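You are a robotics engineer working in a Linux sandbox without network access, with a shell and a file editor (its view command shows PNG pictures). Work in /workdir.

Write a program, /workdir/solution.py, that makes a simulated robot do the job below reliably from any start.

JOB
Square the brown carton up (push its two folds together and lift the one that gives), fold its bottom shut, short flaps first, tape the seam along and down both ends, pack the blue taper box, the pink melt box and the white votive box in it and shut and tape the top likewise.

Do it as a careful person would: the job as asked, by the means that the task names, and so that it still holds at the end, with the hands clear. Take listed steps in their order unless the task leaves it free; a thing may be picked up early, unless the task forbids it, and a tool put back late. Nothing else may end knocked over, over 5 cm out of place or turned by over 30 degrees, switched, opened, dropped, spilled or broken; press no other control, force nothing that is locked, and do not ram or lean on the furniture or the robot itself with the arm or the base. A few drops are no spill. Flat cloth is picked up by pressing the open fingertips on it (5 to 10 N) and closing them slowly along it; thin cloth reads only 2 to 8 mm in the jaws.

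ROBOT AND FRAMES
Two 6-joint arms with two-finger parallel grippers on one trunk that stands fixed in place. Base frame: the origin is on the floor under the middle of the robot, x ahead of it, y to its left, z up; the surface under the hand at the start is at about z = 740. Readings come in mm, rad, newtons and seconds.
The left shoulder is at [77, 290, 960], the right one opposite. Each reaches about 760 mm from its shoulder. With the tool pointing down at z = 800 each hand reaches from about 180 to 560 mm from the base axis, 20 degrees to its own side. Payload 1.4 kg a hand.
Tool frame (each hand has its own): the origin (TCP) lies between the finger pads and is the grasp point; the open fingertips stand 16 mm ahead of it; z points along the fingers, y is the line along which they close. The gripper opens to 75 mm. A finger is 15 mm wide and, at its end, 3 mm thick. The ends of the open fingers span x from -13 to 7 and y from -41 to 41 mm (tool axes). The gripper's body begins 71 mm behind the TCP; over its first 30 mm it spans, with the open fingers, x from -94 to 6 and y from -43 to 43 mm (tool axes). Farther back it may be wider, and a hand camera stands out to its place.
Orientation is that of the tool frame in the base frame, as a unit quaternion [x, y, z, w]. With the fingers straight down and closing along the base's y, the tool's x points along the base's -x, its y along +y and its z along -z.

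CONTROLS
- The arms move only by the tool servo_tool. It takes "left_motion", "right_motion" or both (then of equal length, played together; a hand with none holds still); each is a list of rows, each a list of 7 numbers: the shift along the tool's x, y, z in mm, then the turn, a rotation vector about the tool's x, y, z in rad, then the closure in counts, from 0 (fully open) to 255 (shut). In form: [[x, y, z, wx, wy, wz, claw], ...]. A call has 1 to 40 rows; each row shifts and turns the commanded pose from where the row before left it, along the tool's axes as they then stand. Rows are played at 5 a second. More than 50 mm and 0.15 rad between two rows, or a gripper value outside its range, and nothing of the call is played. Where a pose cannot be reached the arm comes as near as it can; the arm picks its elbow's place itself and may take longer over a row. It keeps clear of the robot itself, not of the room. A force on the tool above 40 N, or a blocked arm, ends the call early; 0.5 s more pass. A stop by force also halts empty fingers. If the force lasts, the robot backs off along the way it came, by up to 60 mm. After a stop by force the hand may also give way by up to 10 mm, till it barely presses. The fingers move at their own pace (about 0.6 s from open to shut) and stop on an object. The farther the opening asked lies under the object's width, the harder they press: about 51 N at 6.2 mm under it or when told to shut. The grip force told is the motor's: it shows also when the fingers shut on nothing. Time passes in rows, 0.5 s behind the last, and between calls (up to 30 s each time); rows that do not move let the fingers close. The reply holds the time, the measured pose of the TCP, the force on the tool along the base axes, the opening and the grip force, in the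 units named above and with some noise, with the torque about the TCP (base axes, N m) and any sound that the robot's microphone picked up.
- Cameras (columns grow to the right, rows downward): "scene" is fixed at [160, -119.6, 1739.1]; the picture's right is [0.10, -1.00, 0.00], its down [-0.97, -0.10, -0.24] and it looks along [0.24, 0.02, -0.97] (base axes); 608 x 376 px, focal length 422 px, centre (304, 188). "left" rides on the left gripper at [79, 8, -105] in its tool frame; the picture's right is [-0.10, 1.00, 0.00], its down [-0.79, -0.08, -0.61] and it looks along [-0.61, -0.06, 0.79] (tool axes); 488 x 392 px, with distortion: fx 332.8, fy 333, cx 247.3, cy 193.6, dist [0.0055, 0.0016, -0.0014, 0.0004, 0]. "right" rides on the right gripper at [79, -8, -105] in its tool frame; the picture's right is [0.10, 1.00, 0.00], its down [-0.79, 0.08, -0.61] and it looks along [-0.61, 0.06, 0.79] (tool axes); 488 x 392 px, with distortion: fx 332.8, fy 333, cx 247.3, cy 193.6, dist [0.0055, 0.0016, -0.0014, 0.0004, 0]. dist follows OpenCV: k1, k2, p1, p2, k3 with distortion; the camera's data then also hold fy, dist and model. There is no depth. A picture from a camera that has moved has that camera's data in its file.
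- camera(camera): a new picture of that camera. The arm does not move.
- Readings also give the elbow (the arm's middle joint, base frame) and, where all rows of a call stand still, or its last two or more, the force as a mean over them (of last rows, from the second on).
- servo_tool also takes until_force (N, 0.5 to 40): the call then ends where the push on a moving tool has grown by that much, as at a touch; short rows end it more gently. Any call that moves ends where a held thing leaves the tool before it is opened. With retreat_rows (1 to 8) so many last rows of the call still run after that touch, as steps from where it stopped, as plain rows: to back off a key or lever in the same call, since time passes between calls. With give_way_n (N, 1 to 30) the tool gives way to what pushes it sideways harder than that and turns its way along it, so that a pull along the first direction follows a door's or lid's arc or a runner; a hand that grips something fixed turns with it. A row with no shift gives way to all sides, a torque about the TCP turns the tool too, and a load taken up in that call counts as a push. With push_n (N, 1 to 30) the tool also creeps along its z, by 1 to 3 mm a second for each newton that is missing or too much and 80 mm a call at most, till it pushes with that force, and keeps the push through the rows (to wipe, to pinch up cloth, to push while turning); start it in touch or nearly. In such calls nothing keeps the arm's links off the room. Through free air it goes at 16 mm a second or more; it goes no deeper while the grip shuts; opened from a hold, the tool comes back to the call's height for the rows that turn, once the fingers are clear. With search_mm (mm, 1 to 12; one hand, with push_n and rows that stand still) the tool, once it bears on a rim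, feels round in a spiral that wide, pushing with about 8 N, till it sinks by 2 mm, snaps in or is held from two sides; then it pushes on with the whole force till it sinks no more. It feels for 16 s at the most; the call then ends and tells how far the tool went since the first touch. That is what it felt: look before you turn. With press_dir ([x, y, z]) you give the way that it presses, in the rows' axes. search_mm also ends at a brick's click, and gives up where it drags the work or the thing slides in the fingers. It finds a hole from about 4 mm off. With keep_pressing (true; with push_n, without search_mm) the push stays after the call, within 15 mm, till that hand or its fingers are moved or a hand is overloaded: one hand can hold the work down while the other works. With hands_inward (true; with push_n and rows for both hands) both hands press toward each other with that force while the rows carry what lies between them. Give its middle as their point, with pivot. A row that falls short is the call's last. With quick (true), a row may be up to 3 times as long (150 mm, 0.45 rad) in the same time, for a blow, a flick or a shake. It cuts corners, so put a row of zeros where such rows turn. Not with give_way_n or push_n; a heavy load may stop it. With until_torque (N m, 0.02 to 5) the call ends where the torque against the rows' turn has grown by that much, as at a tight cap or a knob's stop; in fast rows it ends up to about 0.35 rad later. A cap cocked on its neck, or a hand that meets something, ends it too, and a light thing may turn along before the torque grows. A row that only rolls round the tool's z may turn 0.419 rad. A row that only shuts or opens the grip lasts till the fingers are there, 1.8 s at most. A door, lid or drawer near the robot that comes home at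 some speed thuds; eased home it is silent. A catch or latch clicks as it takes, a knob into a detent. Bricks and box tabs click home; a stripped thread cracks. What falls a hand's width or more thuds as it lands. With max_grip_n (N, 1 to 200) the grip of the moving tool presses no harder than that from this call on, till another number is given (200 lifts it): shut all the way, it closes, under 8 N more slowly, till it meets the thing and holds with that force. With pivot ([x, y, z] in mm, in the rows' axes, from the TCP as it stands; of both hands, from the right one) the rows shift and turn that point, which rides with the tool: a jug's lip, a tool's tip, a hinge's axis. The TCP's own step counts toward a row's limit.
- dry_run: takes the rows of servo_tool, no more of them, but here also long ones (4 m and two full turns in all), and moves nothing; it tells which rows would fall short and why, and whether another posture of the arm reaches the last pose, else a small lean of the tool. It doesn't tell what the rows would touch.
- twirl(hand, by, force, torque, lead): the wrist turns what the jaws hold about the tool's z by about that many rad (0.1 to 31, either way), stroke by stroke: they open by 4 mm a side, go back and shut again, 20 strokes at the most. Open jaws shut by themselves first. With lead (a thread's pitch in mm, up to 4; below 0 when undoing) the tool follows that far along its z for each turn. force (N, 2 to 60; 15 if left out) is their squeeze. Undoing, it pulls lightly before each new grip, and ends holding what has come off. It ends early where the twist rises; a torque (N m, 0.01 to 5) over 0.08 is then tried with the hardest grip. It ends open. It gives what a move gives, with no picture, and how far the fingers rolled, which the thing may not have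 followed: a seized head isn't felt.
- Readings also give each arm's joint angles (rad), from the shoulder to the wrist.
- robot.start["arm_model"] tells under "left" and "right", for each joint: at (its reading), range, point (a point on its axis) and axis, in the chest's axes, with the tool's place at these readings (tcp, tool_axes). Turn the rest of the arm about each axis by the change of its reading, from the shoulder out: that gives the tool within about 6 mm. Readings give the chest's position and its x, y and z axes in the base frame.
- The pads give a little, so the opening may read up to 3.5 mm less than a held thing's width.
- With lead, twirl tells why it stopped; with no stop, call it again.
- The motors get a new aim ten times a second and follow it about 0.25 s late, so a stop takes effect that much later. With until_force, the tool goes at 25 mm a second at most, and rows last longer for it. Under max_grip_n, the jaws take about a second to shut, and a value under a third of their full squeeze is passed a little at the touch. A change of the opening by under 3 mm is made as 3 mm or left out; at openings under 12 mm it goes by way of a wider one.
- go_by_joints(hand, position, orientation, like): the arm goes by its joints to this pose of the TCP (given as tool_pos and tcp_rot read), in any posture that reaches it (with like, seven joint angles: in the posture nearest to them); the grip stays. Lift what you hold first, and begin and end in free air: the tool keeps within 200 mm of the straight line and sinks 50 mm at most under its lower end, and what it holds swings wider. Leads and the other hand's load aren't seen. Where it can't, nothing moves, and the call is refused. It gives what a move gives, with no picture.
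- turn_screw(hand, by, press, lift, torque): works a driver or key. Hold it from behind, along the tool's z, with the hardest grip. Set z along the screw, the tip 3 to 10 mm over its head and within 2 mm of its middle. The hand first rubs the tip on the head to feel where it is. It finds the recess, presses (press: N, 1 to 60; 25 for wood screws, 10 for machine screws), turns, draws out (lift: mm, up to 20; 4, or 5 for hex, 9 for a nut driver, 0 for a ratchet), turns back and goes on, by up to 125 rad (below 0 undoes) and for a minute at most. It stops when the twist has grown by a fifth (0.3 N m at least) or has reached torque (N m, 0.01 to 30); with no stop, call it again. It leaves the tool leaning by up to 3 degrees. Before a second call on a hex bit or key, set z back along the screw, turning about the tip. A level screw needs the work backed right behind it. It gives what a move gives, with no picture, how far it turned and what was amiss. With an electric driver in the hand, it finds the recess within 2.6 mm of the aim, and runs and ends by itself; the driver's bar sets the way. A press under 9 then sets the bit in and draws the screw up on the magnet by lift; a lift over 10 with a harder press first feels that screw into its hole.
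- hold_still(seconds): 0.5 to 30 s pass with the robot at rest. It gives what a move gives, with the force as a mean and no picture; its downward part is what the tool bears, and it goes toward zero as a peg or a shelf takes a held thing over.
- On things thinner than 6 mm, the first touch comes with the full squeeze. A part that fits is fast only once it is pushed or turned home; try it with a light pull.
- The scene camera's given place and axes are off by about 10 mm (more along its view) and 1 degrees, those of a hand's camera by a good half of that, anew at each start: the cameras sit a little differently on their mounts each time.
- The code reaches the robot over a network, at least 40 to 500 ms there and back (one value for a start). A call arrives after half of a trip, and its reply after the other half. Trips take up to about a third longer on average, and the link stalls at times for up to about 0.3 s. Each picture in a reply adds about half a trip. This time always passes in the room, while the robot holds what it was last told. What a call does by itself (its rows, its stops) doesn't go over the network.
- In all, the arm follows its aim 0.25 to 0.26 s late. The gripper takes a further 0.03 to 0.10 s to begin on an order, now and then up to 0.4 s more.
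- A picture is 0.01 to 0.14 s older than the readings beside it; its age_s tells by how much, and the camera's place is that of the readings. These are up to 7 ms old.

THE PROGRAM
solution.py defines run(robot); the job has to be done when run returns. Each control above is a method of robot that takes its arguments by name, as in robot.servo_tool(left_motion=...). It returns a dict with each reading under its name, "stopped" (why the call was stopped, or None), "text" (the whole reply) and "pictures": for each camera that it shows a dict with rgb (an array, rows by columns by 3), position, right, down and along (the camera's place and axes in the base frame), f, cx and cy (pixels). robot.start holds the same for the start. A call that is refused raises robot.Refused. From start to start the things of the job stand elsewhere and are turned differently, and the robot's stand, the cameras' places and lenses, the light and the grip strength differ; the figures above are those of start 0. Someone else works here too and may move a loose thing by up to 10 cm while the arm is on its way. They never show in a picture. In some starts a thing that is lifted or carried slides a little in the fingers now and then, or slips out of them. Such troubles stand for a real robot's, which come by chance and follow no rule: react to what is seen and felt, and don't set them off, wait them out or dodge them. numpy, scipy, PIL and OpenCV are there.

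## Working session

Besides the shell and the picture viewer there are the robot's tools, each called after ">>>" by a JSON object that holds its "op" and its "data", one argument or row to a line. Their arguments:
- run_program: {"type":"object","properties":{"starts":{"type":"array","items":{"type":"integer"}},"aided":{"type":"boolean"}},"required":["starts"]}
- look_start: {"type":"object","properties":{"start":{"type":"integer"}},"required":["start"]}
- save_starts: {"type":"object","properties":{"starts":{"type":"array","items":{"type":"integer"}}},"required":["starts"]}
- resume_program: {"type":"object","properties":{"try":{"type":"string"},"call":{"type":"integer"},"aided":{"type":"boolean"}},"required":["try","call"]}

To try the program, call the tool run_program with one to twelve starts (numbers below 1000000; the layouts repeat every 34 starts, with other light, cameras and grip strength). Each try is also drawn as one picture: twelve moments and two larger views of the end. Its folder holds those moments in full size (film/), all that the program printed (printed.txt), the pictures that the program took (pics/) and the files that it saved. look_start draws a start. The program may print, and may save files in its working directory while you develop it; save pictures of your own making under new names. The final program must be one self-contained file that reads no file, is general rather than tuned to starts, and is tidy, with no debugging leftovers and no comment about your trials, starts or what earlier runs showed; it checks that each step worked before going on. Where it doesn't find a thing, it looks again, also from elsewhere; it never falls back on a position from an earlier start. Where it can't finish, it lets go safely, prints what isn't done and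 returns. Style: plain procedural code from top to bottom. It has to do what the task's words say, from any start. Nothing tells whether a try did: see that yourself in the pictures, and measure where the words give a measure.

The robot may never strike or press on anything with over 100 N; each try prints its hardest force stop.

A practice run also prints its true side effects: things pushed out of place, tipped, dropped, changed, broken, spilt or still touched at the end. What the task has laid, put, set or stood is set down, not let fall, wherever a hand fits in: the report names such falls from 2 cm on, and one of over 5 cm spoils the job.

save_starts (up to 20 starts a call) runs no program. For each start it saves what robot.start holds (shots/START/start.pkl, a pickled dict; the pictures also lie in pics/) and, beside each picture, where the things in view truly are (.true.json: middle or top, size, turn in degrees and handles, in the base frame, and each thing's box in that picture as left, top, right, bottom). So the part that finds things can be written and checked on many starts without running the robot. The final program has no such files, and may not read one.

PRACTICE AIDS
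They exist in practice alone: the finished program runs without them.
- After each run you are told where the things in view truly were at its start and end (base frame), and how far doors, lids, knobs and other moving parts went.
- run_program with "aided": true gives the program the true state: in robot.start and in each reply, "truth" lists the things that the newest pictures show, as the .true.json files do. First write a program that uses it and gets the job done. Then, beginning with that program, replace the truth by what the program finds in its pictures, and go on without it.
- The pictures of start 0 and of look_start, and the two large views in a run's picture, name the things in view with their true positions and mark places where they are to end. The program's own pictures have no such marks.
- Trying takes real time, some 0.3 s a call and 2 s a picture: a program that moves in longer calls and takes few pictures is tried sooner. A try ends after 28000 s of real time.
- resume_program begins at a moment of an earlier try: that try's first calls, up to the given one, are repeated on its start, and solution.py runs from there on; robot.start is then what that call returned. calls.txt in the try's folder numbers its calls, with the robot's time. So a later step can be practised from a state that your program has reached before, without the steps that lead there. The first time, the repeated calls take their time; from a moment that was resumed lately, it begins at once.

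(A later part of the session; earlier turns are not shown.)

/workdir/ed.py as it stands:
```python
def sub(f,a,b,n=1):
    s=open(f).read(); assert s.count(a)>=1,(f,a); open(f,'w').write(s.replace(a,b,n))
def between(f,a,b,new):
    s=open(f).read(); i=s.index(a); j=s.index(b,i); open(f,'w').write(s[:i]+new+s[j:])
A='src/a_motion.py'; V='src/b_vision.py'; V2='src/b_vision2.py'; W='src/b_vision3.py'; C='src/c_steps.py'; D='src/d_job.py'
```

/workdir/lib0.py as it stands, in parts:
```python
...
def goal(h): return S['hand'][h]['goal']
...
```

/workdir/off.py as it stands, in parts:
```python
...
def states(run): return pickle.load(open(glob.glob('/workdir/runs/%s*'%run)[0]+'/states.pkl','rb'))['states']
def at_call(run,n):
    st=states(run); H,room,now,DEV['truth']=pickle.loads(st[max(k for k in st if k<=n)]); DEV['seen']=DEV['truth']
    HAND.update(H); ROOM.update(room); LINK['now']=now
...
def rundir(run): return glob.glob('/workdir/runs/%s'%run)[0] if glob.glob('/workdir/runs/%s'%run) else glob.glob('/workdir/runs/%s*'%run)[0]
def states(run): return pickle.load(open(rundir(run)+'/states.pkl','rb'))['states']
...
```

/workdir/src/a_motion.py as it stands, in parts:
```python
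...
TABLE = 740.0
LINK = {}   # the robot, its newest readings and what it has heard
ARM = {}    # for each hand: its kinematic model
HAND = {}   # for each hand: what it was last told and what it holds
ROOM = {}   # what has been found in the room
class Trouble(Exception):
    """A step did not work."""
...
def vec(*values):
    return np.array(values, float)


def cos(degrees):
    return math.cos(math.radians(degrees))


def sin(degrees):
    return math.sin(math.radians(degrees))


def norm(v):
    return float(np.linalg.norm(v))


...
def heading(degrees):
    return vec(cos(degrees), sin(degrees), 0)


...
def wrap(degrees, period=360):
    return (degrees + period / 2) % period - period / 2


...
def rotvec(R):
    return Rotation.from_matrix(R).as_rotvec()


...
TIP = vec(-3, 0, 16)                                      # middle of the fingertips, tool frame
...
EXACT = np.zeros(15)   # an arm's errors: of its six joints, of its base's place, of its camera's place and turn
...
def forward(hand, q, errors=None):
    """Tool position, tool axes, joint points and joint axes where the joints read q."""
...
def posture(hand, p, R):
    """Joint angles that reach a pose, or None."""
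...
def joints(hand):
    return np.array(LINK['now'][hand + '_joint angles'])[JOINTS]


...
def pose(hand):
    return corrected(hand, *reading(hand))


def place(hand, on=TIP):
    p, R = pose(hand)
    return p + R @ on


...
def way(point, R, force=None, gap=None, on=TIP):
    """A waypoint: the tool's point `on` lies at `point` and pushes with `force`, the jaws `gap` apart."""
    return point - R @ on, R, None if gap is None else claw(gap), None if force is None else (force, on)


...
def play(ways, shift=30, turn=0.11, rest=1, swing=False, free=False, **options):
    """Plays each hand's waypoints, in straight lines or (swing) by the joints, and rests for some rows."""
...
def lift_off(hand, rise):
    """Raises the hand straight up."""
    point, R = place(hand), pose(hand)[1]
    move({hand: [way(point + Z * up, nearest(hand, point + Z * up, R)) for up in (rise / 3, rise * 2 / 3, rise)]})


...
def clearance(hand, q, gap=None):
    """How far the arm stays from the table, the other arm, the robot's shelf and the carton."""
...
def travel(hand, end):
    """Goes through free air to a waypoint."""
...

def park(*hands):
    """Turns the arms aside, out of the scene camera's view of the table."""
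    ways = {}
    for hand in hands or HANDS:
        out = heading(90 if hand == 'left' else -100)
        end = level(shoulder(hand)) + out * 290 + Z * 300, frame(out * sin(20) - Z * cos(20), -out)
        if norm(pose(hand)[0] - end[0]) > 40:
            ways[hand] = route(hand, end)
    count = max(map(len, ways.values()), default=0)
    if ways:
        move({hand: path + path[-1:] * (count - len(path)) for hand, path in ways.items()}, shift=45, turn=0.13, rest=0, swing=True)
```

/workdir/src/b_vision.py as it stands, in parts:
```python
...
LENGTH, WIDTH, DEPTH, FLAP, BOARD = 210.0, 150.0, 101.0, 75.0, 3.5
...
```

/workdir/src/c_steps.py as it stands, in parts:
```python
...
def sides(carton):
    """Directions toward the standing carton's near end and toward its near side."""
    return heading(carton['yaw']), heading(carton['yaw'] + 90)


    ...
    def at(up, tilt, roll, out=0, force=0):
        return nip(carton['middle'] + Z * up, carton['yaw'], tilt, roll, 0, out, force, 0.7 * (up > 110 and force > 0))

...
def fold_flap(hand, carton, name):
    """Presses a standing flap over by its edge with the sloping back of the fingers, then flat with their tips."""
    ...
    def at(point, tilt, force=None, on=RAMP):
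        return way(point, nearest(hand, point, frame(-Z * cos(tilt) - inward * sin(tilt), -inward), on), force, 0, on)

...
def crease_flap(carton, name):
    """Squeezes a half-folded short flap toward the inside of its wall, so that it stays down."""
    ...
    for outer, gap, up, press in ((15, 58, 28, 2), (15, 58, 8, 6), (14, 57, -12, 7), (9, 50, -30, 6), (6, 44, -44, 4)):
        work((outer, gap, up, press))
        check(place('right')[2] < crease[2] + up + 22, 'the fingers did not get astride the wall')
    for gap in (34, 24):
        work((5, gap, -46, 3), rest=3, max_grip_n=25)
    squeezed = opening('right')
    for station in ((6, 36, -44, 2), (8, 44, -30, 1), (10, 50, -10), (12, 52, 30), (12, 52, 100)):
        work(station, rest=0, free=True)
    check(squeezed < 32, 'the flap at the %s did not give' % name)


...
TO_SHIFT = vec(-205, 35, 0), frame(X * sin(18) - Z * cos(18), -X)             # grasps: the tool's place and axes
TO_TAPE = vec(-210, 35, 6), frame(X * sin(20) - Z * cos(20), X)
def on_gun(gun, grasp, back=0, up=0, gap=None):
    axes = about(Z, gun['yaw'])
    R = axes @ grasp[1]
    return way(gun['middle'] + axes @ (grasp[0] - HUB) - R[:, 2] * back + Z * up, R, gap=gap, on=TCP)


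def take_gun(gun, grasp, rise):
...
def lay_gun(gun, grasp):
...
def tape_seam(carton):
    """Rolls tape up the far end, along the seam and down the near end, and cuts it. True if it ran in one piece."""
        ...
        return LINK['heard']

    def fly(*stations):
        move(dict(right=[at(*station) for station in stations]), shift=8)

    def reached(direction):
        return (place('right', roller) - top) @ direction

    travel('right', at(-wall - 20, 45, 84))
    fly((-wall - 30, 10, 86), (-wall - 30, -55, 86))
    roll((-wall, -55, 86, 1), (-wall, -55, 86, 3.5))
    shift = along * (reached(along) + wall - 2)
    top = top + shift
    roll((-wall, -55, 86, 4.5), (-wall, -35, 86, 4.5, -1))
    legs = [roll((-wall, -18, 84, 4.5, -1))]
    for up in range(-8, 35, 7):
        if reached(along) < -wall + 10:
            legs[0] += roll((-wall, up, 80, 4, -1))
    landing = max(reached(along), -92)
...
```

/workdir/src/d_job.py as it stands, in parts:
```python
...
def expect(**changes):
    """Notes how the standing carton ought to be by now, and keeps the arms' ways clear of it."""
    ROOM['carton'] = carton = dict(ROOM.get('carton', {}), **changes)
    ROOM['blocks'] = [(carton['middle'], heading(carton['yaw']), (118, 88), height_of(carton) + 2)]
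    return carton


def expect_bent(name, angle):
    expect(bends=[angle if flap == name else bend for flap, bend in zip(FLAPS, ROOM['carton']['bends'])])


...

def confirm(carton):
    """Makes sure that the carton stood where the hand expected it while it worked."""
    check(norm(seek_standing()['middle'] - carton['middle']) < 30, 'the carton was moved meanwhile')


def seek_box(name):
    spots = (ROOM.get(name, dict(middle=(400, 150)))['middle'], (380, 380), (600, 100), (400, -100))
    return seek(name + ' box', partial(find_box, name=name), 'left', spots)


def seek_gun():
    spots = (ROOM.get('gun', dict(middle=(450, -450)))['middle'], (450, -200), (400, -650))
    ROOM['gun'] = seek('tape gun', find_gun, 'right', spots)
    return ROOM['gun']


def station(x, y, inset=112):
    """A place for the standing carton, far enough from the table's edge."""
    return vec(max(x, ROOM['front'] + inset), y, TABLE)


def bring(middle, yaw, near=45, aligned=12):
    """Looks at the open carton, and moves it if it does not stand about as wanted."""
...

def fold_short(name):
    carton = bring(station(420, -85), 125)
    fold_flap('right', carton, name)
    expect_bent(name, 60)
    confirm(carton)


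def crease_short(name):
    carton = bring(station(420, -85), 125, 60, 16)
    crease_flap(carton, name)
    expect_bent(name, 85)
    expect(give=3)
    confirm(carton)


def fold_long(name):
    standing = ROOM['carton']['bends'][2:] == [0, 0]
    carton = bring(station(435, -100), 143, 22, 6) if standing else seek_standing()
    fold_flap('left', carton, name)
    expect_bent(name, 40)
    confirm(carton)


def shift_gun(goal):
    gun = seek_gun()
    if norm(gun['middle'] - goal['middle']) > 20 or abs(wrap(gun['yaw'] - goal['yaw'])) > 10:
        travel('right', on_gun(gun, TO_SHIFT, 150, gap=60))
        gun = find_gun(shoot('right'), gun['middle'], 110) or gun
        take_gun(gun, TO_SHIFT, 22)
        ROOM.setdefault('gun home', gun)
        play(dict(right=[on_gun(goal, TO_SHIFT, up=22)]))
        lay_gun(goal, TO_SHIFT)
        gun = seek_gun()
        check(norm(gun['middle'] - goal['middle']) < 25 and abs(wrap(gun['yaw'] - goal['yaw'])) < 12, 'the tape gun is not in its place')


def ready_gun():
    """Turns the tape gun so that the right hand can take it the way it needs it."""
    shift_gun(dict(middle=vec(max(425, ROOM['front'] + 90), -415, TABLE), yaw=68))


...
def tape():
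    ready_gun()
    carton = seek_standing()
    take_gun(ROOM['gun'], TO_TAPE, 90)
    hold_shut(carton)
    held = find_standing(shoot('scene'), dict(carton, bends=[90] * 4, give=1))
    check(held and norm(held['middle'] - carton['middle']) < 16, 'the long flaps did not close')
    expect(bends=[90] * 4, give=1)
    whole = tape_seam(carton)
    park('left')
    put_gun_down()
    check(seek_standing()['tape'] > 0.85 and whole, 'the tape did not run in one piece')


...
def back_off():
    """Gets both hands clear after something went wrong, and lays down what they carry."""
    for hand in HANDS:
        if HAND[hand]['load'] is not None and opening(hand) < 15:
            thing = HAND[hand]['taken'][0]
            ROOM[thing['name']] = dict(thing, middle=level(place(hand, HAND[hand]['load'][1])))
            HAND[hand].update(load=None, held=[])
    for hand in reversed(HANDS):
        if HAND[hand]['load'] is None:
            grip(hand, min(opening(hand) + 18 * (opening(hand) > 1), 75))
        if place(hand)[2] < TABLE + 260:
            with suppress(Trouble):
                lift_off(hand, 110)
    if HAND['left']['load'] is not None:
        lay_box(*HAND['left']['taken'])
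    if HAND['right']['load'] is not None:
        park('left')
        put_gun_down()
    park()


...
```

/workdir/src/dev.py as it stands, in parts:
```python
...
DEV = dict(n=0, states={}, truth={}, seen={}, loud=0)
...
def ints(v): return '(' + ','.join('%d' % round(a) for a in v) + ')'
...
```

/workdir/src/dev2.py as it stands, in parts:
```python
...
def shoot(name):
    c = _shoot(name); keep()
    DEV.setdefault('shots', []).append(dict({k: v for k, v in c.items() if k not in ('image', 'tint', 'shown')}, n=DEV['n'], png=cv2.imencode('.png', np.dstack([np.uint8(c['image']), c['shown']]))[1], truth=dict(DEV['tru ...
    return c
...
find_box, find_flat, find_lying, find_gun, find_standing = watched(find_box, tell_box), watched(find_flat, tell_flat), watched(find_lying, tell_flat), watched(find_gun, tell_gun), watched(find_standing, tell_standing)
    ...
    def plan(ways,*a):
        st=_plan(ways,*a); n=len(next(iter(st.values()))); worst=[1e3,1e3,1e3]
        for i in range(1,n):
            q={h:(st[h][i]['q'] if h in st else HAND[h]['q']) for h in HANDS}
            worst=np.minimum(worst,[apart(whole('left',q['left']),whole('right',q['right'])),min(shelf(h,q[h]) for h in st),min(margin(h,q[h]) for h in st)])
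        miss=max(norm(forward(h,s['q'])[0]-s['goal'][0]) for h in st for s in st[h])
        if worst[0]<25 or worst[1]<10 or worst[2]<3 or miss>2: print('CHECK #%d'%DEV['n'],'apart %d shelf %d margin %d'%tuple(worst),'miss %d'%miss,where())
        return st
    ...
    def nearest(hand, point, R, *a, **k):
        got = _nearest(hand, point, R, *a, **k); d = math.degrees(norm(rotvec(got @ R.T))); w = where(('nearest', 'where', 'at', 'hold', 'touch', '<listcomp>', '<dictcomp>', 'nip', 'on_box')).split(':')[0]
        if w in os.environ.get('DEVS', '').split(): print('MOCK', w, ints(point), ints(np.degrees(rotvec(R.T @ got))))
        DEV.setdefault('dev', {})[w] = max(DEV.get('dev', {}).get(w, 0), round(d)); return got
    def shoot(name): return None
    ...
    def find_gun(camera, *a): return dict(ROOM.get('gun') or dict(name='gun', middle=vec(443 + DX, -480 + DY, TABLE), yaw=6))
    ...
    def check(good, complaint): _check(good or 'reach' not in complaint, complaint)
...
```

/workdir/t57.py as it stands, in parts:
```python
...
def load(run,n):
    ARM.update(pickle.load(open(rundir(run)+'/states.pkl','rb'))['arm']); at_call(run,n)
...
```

View /workdir/view/m.png

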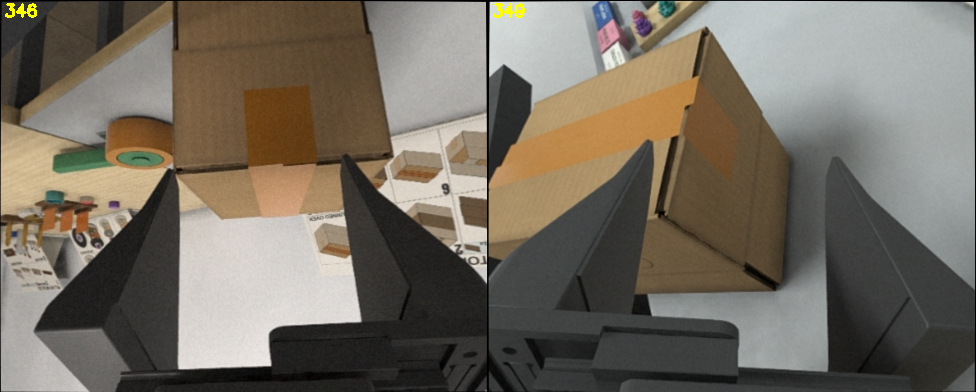

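```bash
cd /workdir && cat > t76.py <<'E'
exec(open('off.py').read())
for d in sorted(glob.glob('/workdir/runs/09[134]_*')):
    run=d.split('/')[-1]
    old=pickle.load(open(d+'/states.pkl','rb')); wh=old.get('where') or {}; ARM.update(old['arm']); line=''; last=None
    for n in sorted(old['states']):
        H,room,now,truth=pickle.loads(old['states'][n])
        if H['right']['load'] is not None:
            f=wh.get(n,'').split(':')[0]
            if f!=last and f in('take_gun','shoot','tape_seam','travel','put_gun_down','steady','anchor'): line+=' %s%d w%.1f f%d t%d'%(f[:4],n,now['right_gripper_width'],now['right_finger_force'],now['time_s']); 
            last=f
    if line: print(run[4:],line[:330])
E
python t76.py
```

```text
start1  take343 w21.8 f59 t803 take355 w21.8 f59 t827 tape363 w21.8 f59 t850 stea377 w21.8 f58 t873 tape381 w21.8 f59 t879 put_402 w21.8 f59 t932
start16  take255 w21.8 f57 t648 take267 w21.8 f58 t672 tape275 w21.8 f58 t697 stea289 w21.8 f58 t720 tape293 w21.8 f58 t728 anch304 w21.8 f57 t749 anch309 w21.8 f58 t762 shoo315 w21.8 f58 t775 shoo317 w21.8 f58 t780 shoo319 w21.8 f58 t784 shoo321 w21.8 f57 t788 put_323 w21.8 f58 t793
start2  take242 w21.9 f58 t638 take254 w21.9 f57 t662 tape262 w21.9 f57 t686 stea276 w21.9 f57 t710 tape280 w21.9 f58 t717 anch292 w21.9 f58 t741 put_298 w21.9 f57 t766 anch311 w0.0 f44 t788 take322 w21.9 f58 t811 take334 w21.9 f57 t834 put_350 w21.9 f57 t870 take361 w21.9 f57 t891 put_373 w21.9 f58 t922
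start22  take268 w21.9 f54 t675 take283 w21.9 f54 t710 tape291 w21.9 f54 t733 stea305 w21.9 f53 t756 tape309 w21.9 f54 t763 put_330 w21.9 f54 t815
start23  take260 w21.8 f59 t663 take272 w21.8 f58 t687 tape280 w21.8 f59 t710 stea294 w21.8 f58 t734 tape298 w21.8 f59 t741 put_319 w21.8 f58 t794
start26  take323 w21.8 f59 t833 take335 w21.8 f60 t859 tape343 w21.8 f59 t884 stea357 w21.8 f60 t908 tape361 w21.8 f60 t916 put_382 w21.8 f59 t973
start5  take231 w21.9 f60 t659 take243 w21.9 f60 t689 tape251 w21.9 f60 t716 stea265 w21.9 f60 t743 tape269 w21.9 f60 t752 put_290 w21.9 f60 t814
start5  take542 w21.9 f60 t1475 shoo550 w21.9 f59 t1492 tape551 w21.9 f60 t1501 stea565 w21.9 f60 t1529 tape569 w21.9 f59 t1537 put_590 w21.9 f60 t1598 take608 w21.9 f60 t1645
start78  take276 w21.8 f57 t656 take288 w21.8 f57 t681 shoo296 w21.8 f58 t696 tape297 w21.8 f58 t706 stea311 w21.8 f57 t730 tape315 w21.8 f58 t737 put_338 w21.8 f58 t794
start86  take328 w21.8 f58 t789 take340 w21.8 f59 t815 shoo348 w21.8 f59 t831 tape349 w21.8 f58 t840 stea365 w21.8 f58 t866 tape369 w21.8 f58 t873 anch379 w21.8 f59 t892 anch384 w21.8 f59 t905
start88  take320 w21.8 f59 t801 take332 w21.8 f58 t826 shoo340 w21.8 f58 t841 anch343 w0.0 f45 t849
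```

```bash
cd /workdir && cat > t77.py <<'E'
exec(open('off.py').read())
import sys
run=sys.argv[1]; old=pickle.load(open(rundir(run)+'/states.pkl','rb')); ARM.update(old['arm'])
for n in range(int(sys.argv[2]),int(sys.argv[3])+1):
    if n in old['states']:
        at_call(run,n); c=ROOM['carton']; a,b=sides(c); rel=lambda p: ints([(p-c['middle'])@a,(p-c['middle'])@b,p[2]-740])
        g=HAND['left']['goal']; p,R=pose('left'); pts=forward('left',joints('left'))[2]
        bx=[v for k,v in DEV['truth'].items() if k.startswith(sys.argv[4]) and k.endswith('box')][0]
        print(n,old['where'][n].split(':')[0][:6],'goal',rel(g[0]+g[1]@TIP),'tip',rel(place('left')),'dR',ints(np.degrees(rotvec(g[1].T@R))),'z',ints([100*R[:,2]@a,100*R[:,2]@b]),'box',rel(vec(*bx['centre'])),bx['tilt'],'el',rel(pts[2]),'J4',rel(pts[3]),'J5',rel(pts[4]),'F',ints(LINK['now']['left_ft_force']),ints(np.degrees(joints('left'))))
E
python t77.py 094_start78 398 409 blue; python t77.py 093_start5 360 368 blue;  python t77.py 094_start78 418 426 pink; python t77.py 094_start78 435 444 white
```

```text
398 take_b goal (-441,-414,15) tip (-442,-415,16) dR (0,0,0) z (20,17) box (-447,-420,13) 0 el (-283,-467,331) J4 (-523,-471,253) J5 (-547,-472,173) F (0,0,2) (-51,66,56,71,77,41)
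400 take_b goal (-441,-414,83) tip (-442,-413,86) dR (0,0,0) z (19,17) box (-448,-419,85) 0 el (-272,-466,354) J4 (-522,-469,324) J5 (-546,-469,243) F (-1,1,-4) (-51,60,50,82,77,41)
402 lower_ goal (-15,0,211) tip (-16,-1,207) dR (1,1,1) z (-22,8) box (-4,-3,212) 5 el (16,-263,412) J4 (65,-18,449) J5 (73,23,376) F (0,0,-1) (51,44,51,84,100,-78)
403 lower_ goal (-15,0,152) tip (-18,2,154) dR (-1,0,-1) z (-26,1) box (-6,1,158) 1 el (21,-243,391) J4 (70,4,393) J5 (77,40,317) F (0,0,0) (51,50,52,80,102,-75)
404 lower_ goal (-15,0,94) tip (-17,0,94) dR (0,0,0) z (-26,1) box (-6,0,99) 1 el (23,-239,385) J4 (72,3,333) J5 (79,38,257) F (1,0,0) (51,52,63,68,102,-75)
405 lower_ goal (-15,0,36) tip (-15,7,43) dR (-1,0,-1) z (-26,3) box (-4,8,48) 2 el (25,-227,369) J4 (72,5,282) J5 (79,41,207) F (1,-1,1) (51,56,67,59,101,-75)
406 lower_ goal (-15,0,29) tip (-14,12,40) dR (-2,0,0) z (-25,4) box (-3,13,46) 3 el (25,-227,368) J4 (72,5,280) J5 (80,43,206) F (0,1,1) (51,57,67,57,101,-76)
408 lower_ goal (-15,0,211) tip (-17,-1,212) dR (0,0,0) z (-22,9) box (-2,15,20) 0 el (15,-266,416) J4 (62,-21,454) J5 (70,21,382) F (4,-7,2) (51,43,51,83,100,-78)
409 mark goal (-15,0,211) tip (-18,-1,212) dR (0,0,0) z (-22,9) box (-2,15,20) 0 el (15,-266,416) J4 (62,-21,454) J5 (70,21,382) F (3,-6,2) (51,43,51,83,100,-78)
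361 lower_ goal (-16,0,209) tip (-16,-2,206) dR (1,0,0) z (-20,9) box (-1,1,207) 7 el (8,-265,396) J4 (60,-23,449) J5 (69,19,377) F (-2,4,-1) (51,46,45,82,105,-76)
362 lower_ goal (-16,0,151) tip (-17,3,149) dR (0,0,0) z (-26,0) box (-2,8,148) 2 el (16,-238,362) J4 (71,6,388) J5 (79,41,311) F (-6,8,-4) (52,56,42,82,107,-74)
363 lower_ goal (-16,0,92) tip (-15,-2,84) dR (1,0,0) z (-25,-1) box (-1,1,83) 0 el (17,-238,360) J4 (72,6,324) J5 (79,39,247) F (0,-2,0) (52,56,56,69,106,-73)
364 lower_ goal (-16,0,34) tip (-14,10,41) dR (-2,0,-1) z (-25,3) box (0,14,41) 3 el (19,-231,349) J4 (72,6,281) J5 (80,43,206) F (0,0,1) (52,59,60,59,107,-74)
365 lower_ goal (-16,0,27) tip (-12,15,39) dR (-3,-1,-1) z (-25,5) box (0,19,39) 5 el (19,-231,349) J4 (73,6,279) J5 (82,44,205) F (1,-1,1) (52,59,61,57,107,-74)
367 lower_ goal (-16,0,209) tip (-17,0,202) dR (1,0,0) z (-20,9) box (1,21,21) 0 el (8,-260,391) J4 (59,-19,446) J5 (67,23,373) F (0,0,-2) (51,48,44,83,105,-76)
368 mark goal (-16,0,209) tip (-17,-1,203) dR (1,0,0) z (-20,8) box (1,21,21) 0 el (8,-261,392) J4 (59,-20,447) J5 (67,22,374) F (0,-1,-3) (51,47,44,83,104,-76)
418 lower_ goal (40,-29,217) tip (41,-31,213) dR (0,1,1) z (0,12) box (44,-5,219) 11 el (7,-265,414) J4 (40,-22,473) J5 (47,26,404) F (1,-1,1) (48,43,46,84,88,10)
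419 lower_ goal (40,-29,164) tip (38,-25,163) dR (0,-1,0) z (0,3) box (41,3,167) 6 el (8,-240,388) J4 (39,8,422) J5 (44,49,349) F (-3,3,-1) (47,51,44,83,87,10)
420 lower_ goal (40,-29,111) tip (39,-26,111) dR (0,-1,1) z (-1,-6) box (41,3,112) 2 el (10,-220,358) J4 (41,31,365) J5 (45,65,289) F (-7,8,-2) (47,59,42,82,86,9)
421 lower_ goal (40,-29,58) tip (38,-28,57) dR (0,0,0) z (0,-7) box (40,2,58) 1 el (9,-216,352) J4 (39,31,310) J5 (43,65,233) F (-3,1,0) (47,61,52,71,86,10)
422 lower_ goal (44,-29,57) tip (42,-30,52) dR (0,0,-1) z (0,-8) box (40,0,52) 1 el (11,-216,351) J4 (43,30,305) J5 (47,64,228) F (1,0,0) (47,61,53,71,86,10)
423 lower_ goal (44,-29,51) tip (41,-27,52) dR (0,0,0) z (0,-6) box (41,3,51) 1 el (11,-216,351) J4 (43,30,305) J5 (47,64,229) F (7,-6,-2) (47,61,53,70,86,10)
425 lower_ goal (44,-29,217) tip (42,-30,217) dR (0,0,0) z (1,14) box (40,3,50) 0 el (6,-266,416) J4 (39,-24,477) J5 (46,25,409) F (2,-2,-1) (48,43,46,83,87,11)
426 mark goal (44,-29,217) tip (42,-30,217) dR (0,0,-1) z (0,14) box (40,3,50) 0 el (7,-267,416) J4 (40,-24,477) J5 (47,25,409) F (4,-4,1) (48,43,46,83,87,11)
435 lower_ goal (-25,-31,223) tip (-23,-33,220) dR (0,1,0) z (0,13) box (-22,-6,222) 11 el (-24,-270,420) J4 (-23,-25,479) J5 (-23,24,411) F (-1,1,0) (40,42,48,83,87,3)
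436 lower_ goal (-25,-31,170) tip (-27,-28,169) dR (0,0,0) z (0,3) box (-23,-1,168) 6 el (-25,-245,394) J4 (-26,5,427) J5 (-27,47,354) F (-7,6,-4) (39,49,46,83,87,2)
437 lower_ goal (-25,-31,117) tip (-24,-30,116) dR (0,0,0) z (0,-7) box (-23,-1,112) 0 el (-24,-222,364) J4 (-24,30,369) J5 (-24,64,292) F (-7,6,-3) (40,58,45,82,87,3)
438 lower_ goal (-25,-31,64) tip (-26,-29,64) dR (0,0,0) z (0,-7) box (-23,0,61) 0 el (-25,-219,358) J4 (-26,30,316) J5 (-26,64,239) F (-1,-1,1) (39,59,54,72,87,3)
439 lower_ goal (0,-31,63) tip (-3,-30,62) dR (0,0,0) z (0,-7) box (-4,-1,59) 1 el (-13,-219,359) J4 (-2,29,315) J5 (-1,63,238) F (1,2,2) (42,59,54,71,87,5)
440 lower_ goal (0,-31,63) tip (-2,-33,62) dR (0,0,0) z (0,-8) box (-3,-2,58) 1 el (-13,-219,359) J4 (-2,29,314) J5 (-1,62,237) F (-5,7,-1) (42,59,54,72,87,5)
441 lower_ goal (0,-31,57) tip (-2,-33,58) dR (0,1,0) z (0,-9) box (-2,-4,54) 1 el (-13,-218,357) J4 (-2,30,310) J5 (0,63,232) F (-4,4,3) (42,59,54,71,87,6)
443 lower_ goal (0,-31,223) tip (-2,-27,226) dR (0,-1,0) z (0,16) box (-2,-4,53) 0 el (-14,-270,420) J4 (-3,-27,485) J5 (0,24,419) F (3,-2,1) (43,41,47,83,87,6)
444 mark goal (0,-31,223) tip (-2,-27,226) dR (0,-1,0) z (0,16) box (-2,-4,53) 0 el (-14,-270,420) J4 (-3,-27,485) J5 (0,24,418) F (3,-3,2) (43,41,47,83,87,6)
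```

```bash
cd /workdir && cat > e3.py <<'E'
exec(open('ed.py').read())
between(D,"def confirm(carton):","def seek_box(name):","")
between(D,"def fold_short(name):","def ready_gun():",'''def fold_short(name):
    fold_flap('right', bring(station(420, -85), 125), name)
    expect_bent(name, 60)


def crease_short(name):
    crease_flap(bring(station(420, -85), 125, 60, 16), name)
    expect_bent(name, 85)
    expect(give=3)


def fold_long(name):
    """The carton slides across as a long flap is folded, the empty one most, and is set off its place by as much."""
    empty = ROOM['carton']['rim'] > TABLE + DEPTH + FLAP / 2
    offset, near, aligned = (-28 * empty, 22, 6) if name == 'far side' else (20, 32, 10)
    fold_flap('left', bring(station(435, -100) + heading(233) * offset, 143, near, aligned), name)
    expect_bent(name, 40)


def shift_gun(goal):
    for _ in range(4):
        gun = seek_gun()
        if norm(gun['middle'] - goal['middle']) < 22 and abs(wrap(gun['yaw'] - goal['yaw'])) < 10:
            return
        grasps = [grasp for grasp in (TO_SHIFT, TO_TAPE)
                  if all(posture('right', *on_gun(at, grasp)[:2]) is not None for at in (gun, goal))]
        check(grasps, 'the tape gun is out of reach')
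        travel('right', on_gun(gun, grasps[0], 150, gap=60))
        gun = find_gun(shoot('right'), gun['middle'], 110) or gun
        take_gun(gun, grasps[0], 22)
        ROOM.setdefault('gun home', gun)
        play(dict(right=[on_gun(goal, grasps[0], up=22)]))
        lay_gun(goal, grasps[0])
    raise Trouble('the tape gun could not be shifted')


''')
sub(C,"check(squeezed < 32,","check(squeezed < 41,")
sub(A,'''def park(*hands):''','''def arch(hand, end, on, rise):
    """Goes to a waypoint with the tool's point `on` on a flat arch, while the tool turns as the joints would turn it."""
    first, last = joints(hand), posture(hand, *end[:2])
    check(last is not None, 'a pose is out of reach')
    start, path = place(hand, on), []
    for share in np.arange(1, 6) / 6:
        point = start + (end[0] + end[1] @ on - start) * share + Z * rise * sin(180 * share)
        path.append(way(point, nearest(hand, point, forward(hand, first + (last - first) * share)[1], on), on=on))
    move({hand: path + [end]})


def park(*hands):''')
sub(C,"""    travel('right', at(-wall - 20, 45, 84))
    fly((-wall - 30, 10, 86), (-wall - 30, -55, 86))
""","""    arch('right', at(-wall - 45, -45, 86), roller, 45)
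    fly((-wall - 25, -55, 86))
""")
sub(D,"take_gun(ROOM['gun'], TO_TAPE, 90)","take_gun(ROOM['gun'], TO_TAPE, 40)")
sub(D,"""        if place(hand)[2] < TABLE + 260:
            with suppress(Trouble):
                lift_off(hand, 110)
""","""        behind = 60 - forward(hand, joints(hand))[2][4][0]
        with suppress(Trouble):
            if behind > 0 and abs(place(hand)[1]) < 200:
                move({hand: [(pose(hand)[0] + X * behind + Z * 60, pose(hand)[1])]})
            if place(hand)[2] < TABLE + 260:
                lift_off(hand, 110)
""")
E
python e3.py && sed -i 's/^def fake(ways,\*\*k):/def fake(ways,**k):\n    HAND["right"]["held"]=[(*(TO_TAPE[1].T@(vec(x,y,0)-TO_TAPE[0])),r) for x,y,r in GUN]/' t75.py && cat > t75.py <<'E'
exec(open('off.py').read())
import sys
run=sys.argv[1]; n=int(sys.argv[2]); old=pickle.load(open(rundir(run)+'/states.pkl','rb')); ARM.update(old['arm']); at_call(run,n)
class Stop(Exception): pass
p,R=on_gun(*HAND['right']['taken'],up=40)[:2]; q=posture('right',p,R); HAND['right'].update(q=q,goal=(p,R),aim=forward('right',q,EXACT)[:2],told=q)
joints=lambda h:HAND[h]['q']; pose=lambda h:HAND[h]['goal']
if len(sys.argv)>3: ROOM['carton']['middle']=vec(float(sys.argv[3]),float(sys.argv[4]),TABLE)
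expect(bends=[90]*4)
# corners of the gun: roll (r57, z +-28), roller, nose
ring=[(-109+57*cos(t),62+57*sin(t),z) for t in range(0,360,20) for z in(-29,28)]+[(x,y,z) for x in(-30,22) for y in(-20,40) for z in(-29,29)]+[(-305,y,z) for y in(24,46) for z in (-17,17)]
def fake(ways,**k):
    st=plan(ways,30,0.11,k.get('swing',False),True)['right']; c=ROOM['carton']; a,b=sides(c)
    for i,s in list(enumerate(st))[::4]+[(len(st)-1,st[-1])]:
        p,R=s['goal']; G=R@TO_TAPE[1].T; P=p+(np.array(ring)-TO_TAPE[0])@G.T; o=P-c['middle']
        gap=np.linalg.norm(np.maximum(np.column_stack([abs(o@a)-109,abs(o@b)-79,P[:,2]-c['rim']]),0),axis=1).min()
        print(i,'tcp',ints(p),'hub',ints(p+G@(vec(-109,62,0)-TO_TAPE[0])),'roller',ints(p-G@TO_TAPE[0]),'table %d carton %d'%(P[:,2].min()-740,gap),'clear %d'%clearance('right',s['q']),ints(np.degrees(s['q'])))
    raise Stop
move=fake
try: tape_seam(ROOM['carton'])
except Stop: pass
E
python t75.py 094_start88 340 462 -100; python t75.py 093_start5 550;  python t75.py 093_start5 550 420 -130
```

```text
0 tcp (423,-523,815) hub (433,-419,809) roller (529,-339,809) table 40 carton 81 clear 9 (-46,49,78,57,71,63)
4 tcp (493,-524,842) hub (474,-422,826) roller (540,-316,838) table 43 carton 69 clear 25 (-41,56,58,61,67,50)
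8 tcp (541,-512,872) hub (506,-418,843) roller (546,-300,856) table 52 carton 59 clear 41 (-37,59,45,63,63,41)
12 tcp (597,-484,921) hub (550,-406,870) roller (555,-281,873) table 70 carton 38 clear 29 (-31,61,32,62,58,31)
16 tcp (628,-451,964) hub (580,-389,895) roller (562,-266,883) table 89 carton 27 clear 24 (-27,57,32,56,54,24)
20 tcp (650,-408,1004) hub (607,-365,919) roller (567,-250,887) table 95 carton 18 clear 21 (-22,53,34,50,51,15)
24 tcp (666,-359,1041) hub (634,-336,944) roller (579,-237,890) table 103 carton 20 clear 24 (-17,52,30,48,48,6)
28 tcp (666,-305,1062) hub (647,-298,959) roller (582,-221,885) table 104 carton 18 clear 19 (-12,48,34,45,44,-6)
32 tcp (656,-255,1078) hub (657,-261,973) roller (592,-207,880) table 107 carton 26 clear 21 (-7,42,43,40,41,-18)
36 tcp (619,-201,1085) hub (651,-213,986) roller (604,-185,873) table 109 carton 34 clear 19 (-2,28,67,26,35,-35)
36 tcp (619,-201,1085) hub (651,-213,986) roller (604,-185,873) table 109 carton 34 clear 19 (-2,28,67,26,35,-35)
0 tcp (410,-509,815) hub (420,-404,809) roller (516,-324,809) table 40 carton 61 clear 8 (-44,46,83,56,72,65)
4 tcp (476,-512,833) hub (457,-411,817) roller (524,-305,828) table 35 carton 51 clear 17 (-40,53,67,58,68,52)
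8 tcp (540,-499,864) hub (499,-408,831) roller (529,-287,841) table 38 carton 46 clear 30 (-34,60,47,61,63,40)
12 tcp (583,-478,893) hub (531,-402,844) roller (533,-277,847) table 45 carton 47 clear 37 (-30,65,32,64,60,31)
16 tcp (623,-437,939) hub (571,-383,867) roller (543,-262,849) table 56 carton 43 clear 36 (-25,62,30,57,56,21)
20 tcp (647,-376,977) hub (602,-348,887) roller (547,-244,843) table 52 carton 26 clear 28 (-18,57,32,51,52,8)
24 tcp (647,-328,997) hub (616,-318,897) roller (551,-233,833) table 47 carton 23 clear 25 (-13,48,47,40,49,-2)
28 tcp (627,-268,1012) hub (624,-275,908) roller (560,-218,817) table 42 carton 29 clear 23 (-8,35,69,23,45,-15)
32 tcp (582,-217,1012) hub (612,-233,913) roller (569,-200,800) table 36 carton 34 clear 19 (-3,21,96,3,40,-29)
32 tcp (582,-217,1012) hub (612,-233,913) roller (569,-200,800) table 36 carton 34 clear 19 (-3,21,96,3,40,-29)
0 tcp (410,-509,815) hub (420,-404,809) roller (516,-324,809) table 40 carton 40 clear 8 (-44,46,83,56,72,65)
4 tcp (473,-517,831) hub (455,-415,816) roller (521,-309,828) table 33 carton 30 clear 15 (-40,54,66,58,67,51)
8 tcp (535,-507,861) hub (494,-416,829) roller (524,-295,841) table 36 carton 27 clear 29 (-35,60,47,62,62,39)
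12 tcp (576,-490,890) hub (524,-413,842) roller (527,-288,847) table 43 carton 31 clear 34 (-32,65,32,65,59,30)
16 tcp (614,-454,937) hub (562,-398,865) roller (534,-277,849) table 55 carton 42 clear 33 (-27,62,30,58,54,19)
20 tcp (637,-397,974) hub (591,-368,885) roller (536,-263,843) table 52 carton 24 clear 26 (-21,57,32,53,50,6)
24 tcp (636,-353,995) hub (604,-341,896) roller (538,-255,833) table 47 carton 22 clear 23 (-17,47,48,41,47,-4)
28 tcp (613,-295,1012) hub (609,-302,907) roller (545,-244,816) table 42 carton 29 clear 22 (-12,33,72,25,42,-18)
32 tcp (565,-248,1012) hub (595,-263,913) roller (552,-231,800) table 36 carton 34 clear 19 (-8,18,98,6,37,-33)
32 tcp (565,-248,1012) hub (595,-263,913) roller (552,-231,800) table 36 carton 34 clear 19 (-8,18,98,6,37,-33)
```

```bash
cd /workdir && wc -l src/*.py && cat t75.py
```

```text
  496 src/a_motion.py
  224 src/b_vision.py
  110 src/b_vision2.py
   78 src/b_vision3.py
  509 src/c_steps.py
  306 src/d_job.py
  108 src/dev.py
   92 src/dev2.py
 1923 total
exec(open('off.py').read())
import sys
run=sys.argv[1]; n=int(sys.argv[2]); old=pickle.load(open(rundir(run)+'/states.pkl','rb')); ARM.update(old['arm']); at_call(run,n)
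class Stop(Exception): pass
p,R=on_gun(*HAND['right']['taken'],up=40)[:2]; q=posture('right',p,R); HAND['right'].update(q=q,goal=(p,R),aim=forward('right',q,EXACT)[:2],told=q)
joints=lambda h:HAND[h]['q']; pose=lambda h:HAND[h]['goal']
if len(sys.argv)>3: ROOM['carton']['middle']=vec(float(sys.argv[3]),float(sys.argv[4]),TABLE)
expect(bends=[90]*4)
# corners of the gun: roll (r57, z +-28), roller, nose
ring=[(-109+57*cos(t),62+57*sin(t),z) for t in range(0,360,20) for z in(-29,28)]+[(x,y,z) for x in(-30,22) for y in(-20,40) for z in(-29,29)]+[(-305,y,z) for y in(24,46) for z in (-17,17)]
def fake(ways,**k):
    st=plan(ways,30,0.11,k.get('swing',False),True)['right']; c=ROOM['carton']; a,b=sides(c)
    for i,s in list(enumerate(st))[::4]+[(len(st)-1,st[-1])]:
        p,R=s['goal']; G=R@TO_TAPE[1].T; P=p+(np.array(ring)-TO_TAPE[0])@G.T; o=P-c['middle']
        gap=np.linalg.norm(np.maximum(np.column_stack([abs(o@a)-109,abs(o@b)-79,P[:,2]-c['rim']]),0),axis=1).min()
        print(i,'tcp',ints(p),'hub',ints(p+G@(vec(-109,62,0)-TO_TAPE[0])),'roller',ints(p-G@TO_TAPE[0]),'table %d carton %d'%(P[:,2].min()-740,gap),'clear %d'%clearance('right',s['q']),ints(np.degrees(s['q'])))
    raise Stop
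move=fake
try: tape_seam(ROOM['carton'])
except Stop: pass
```

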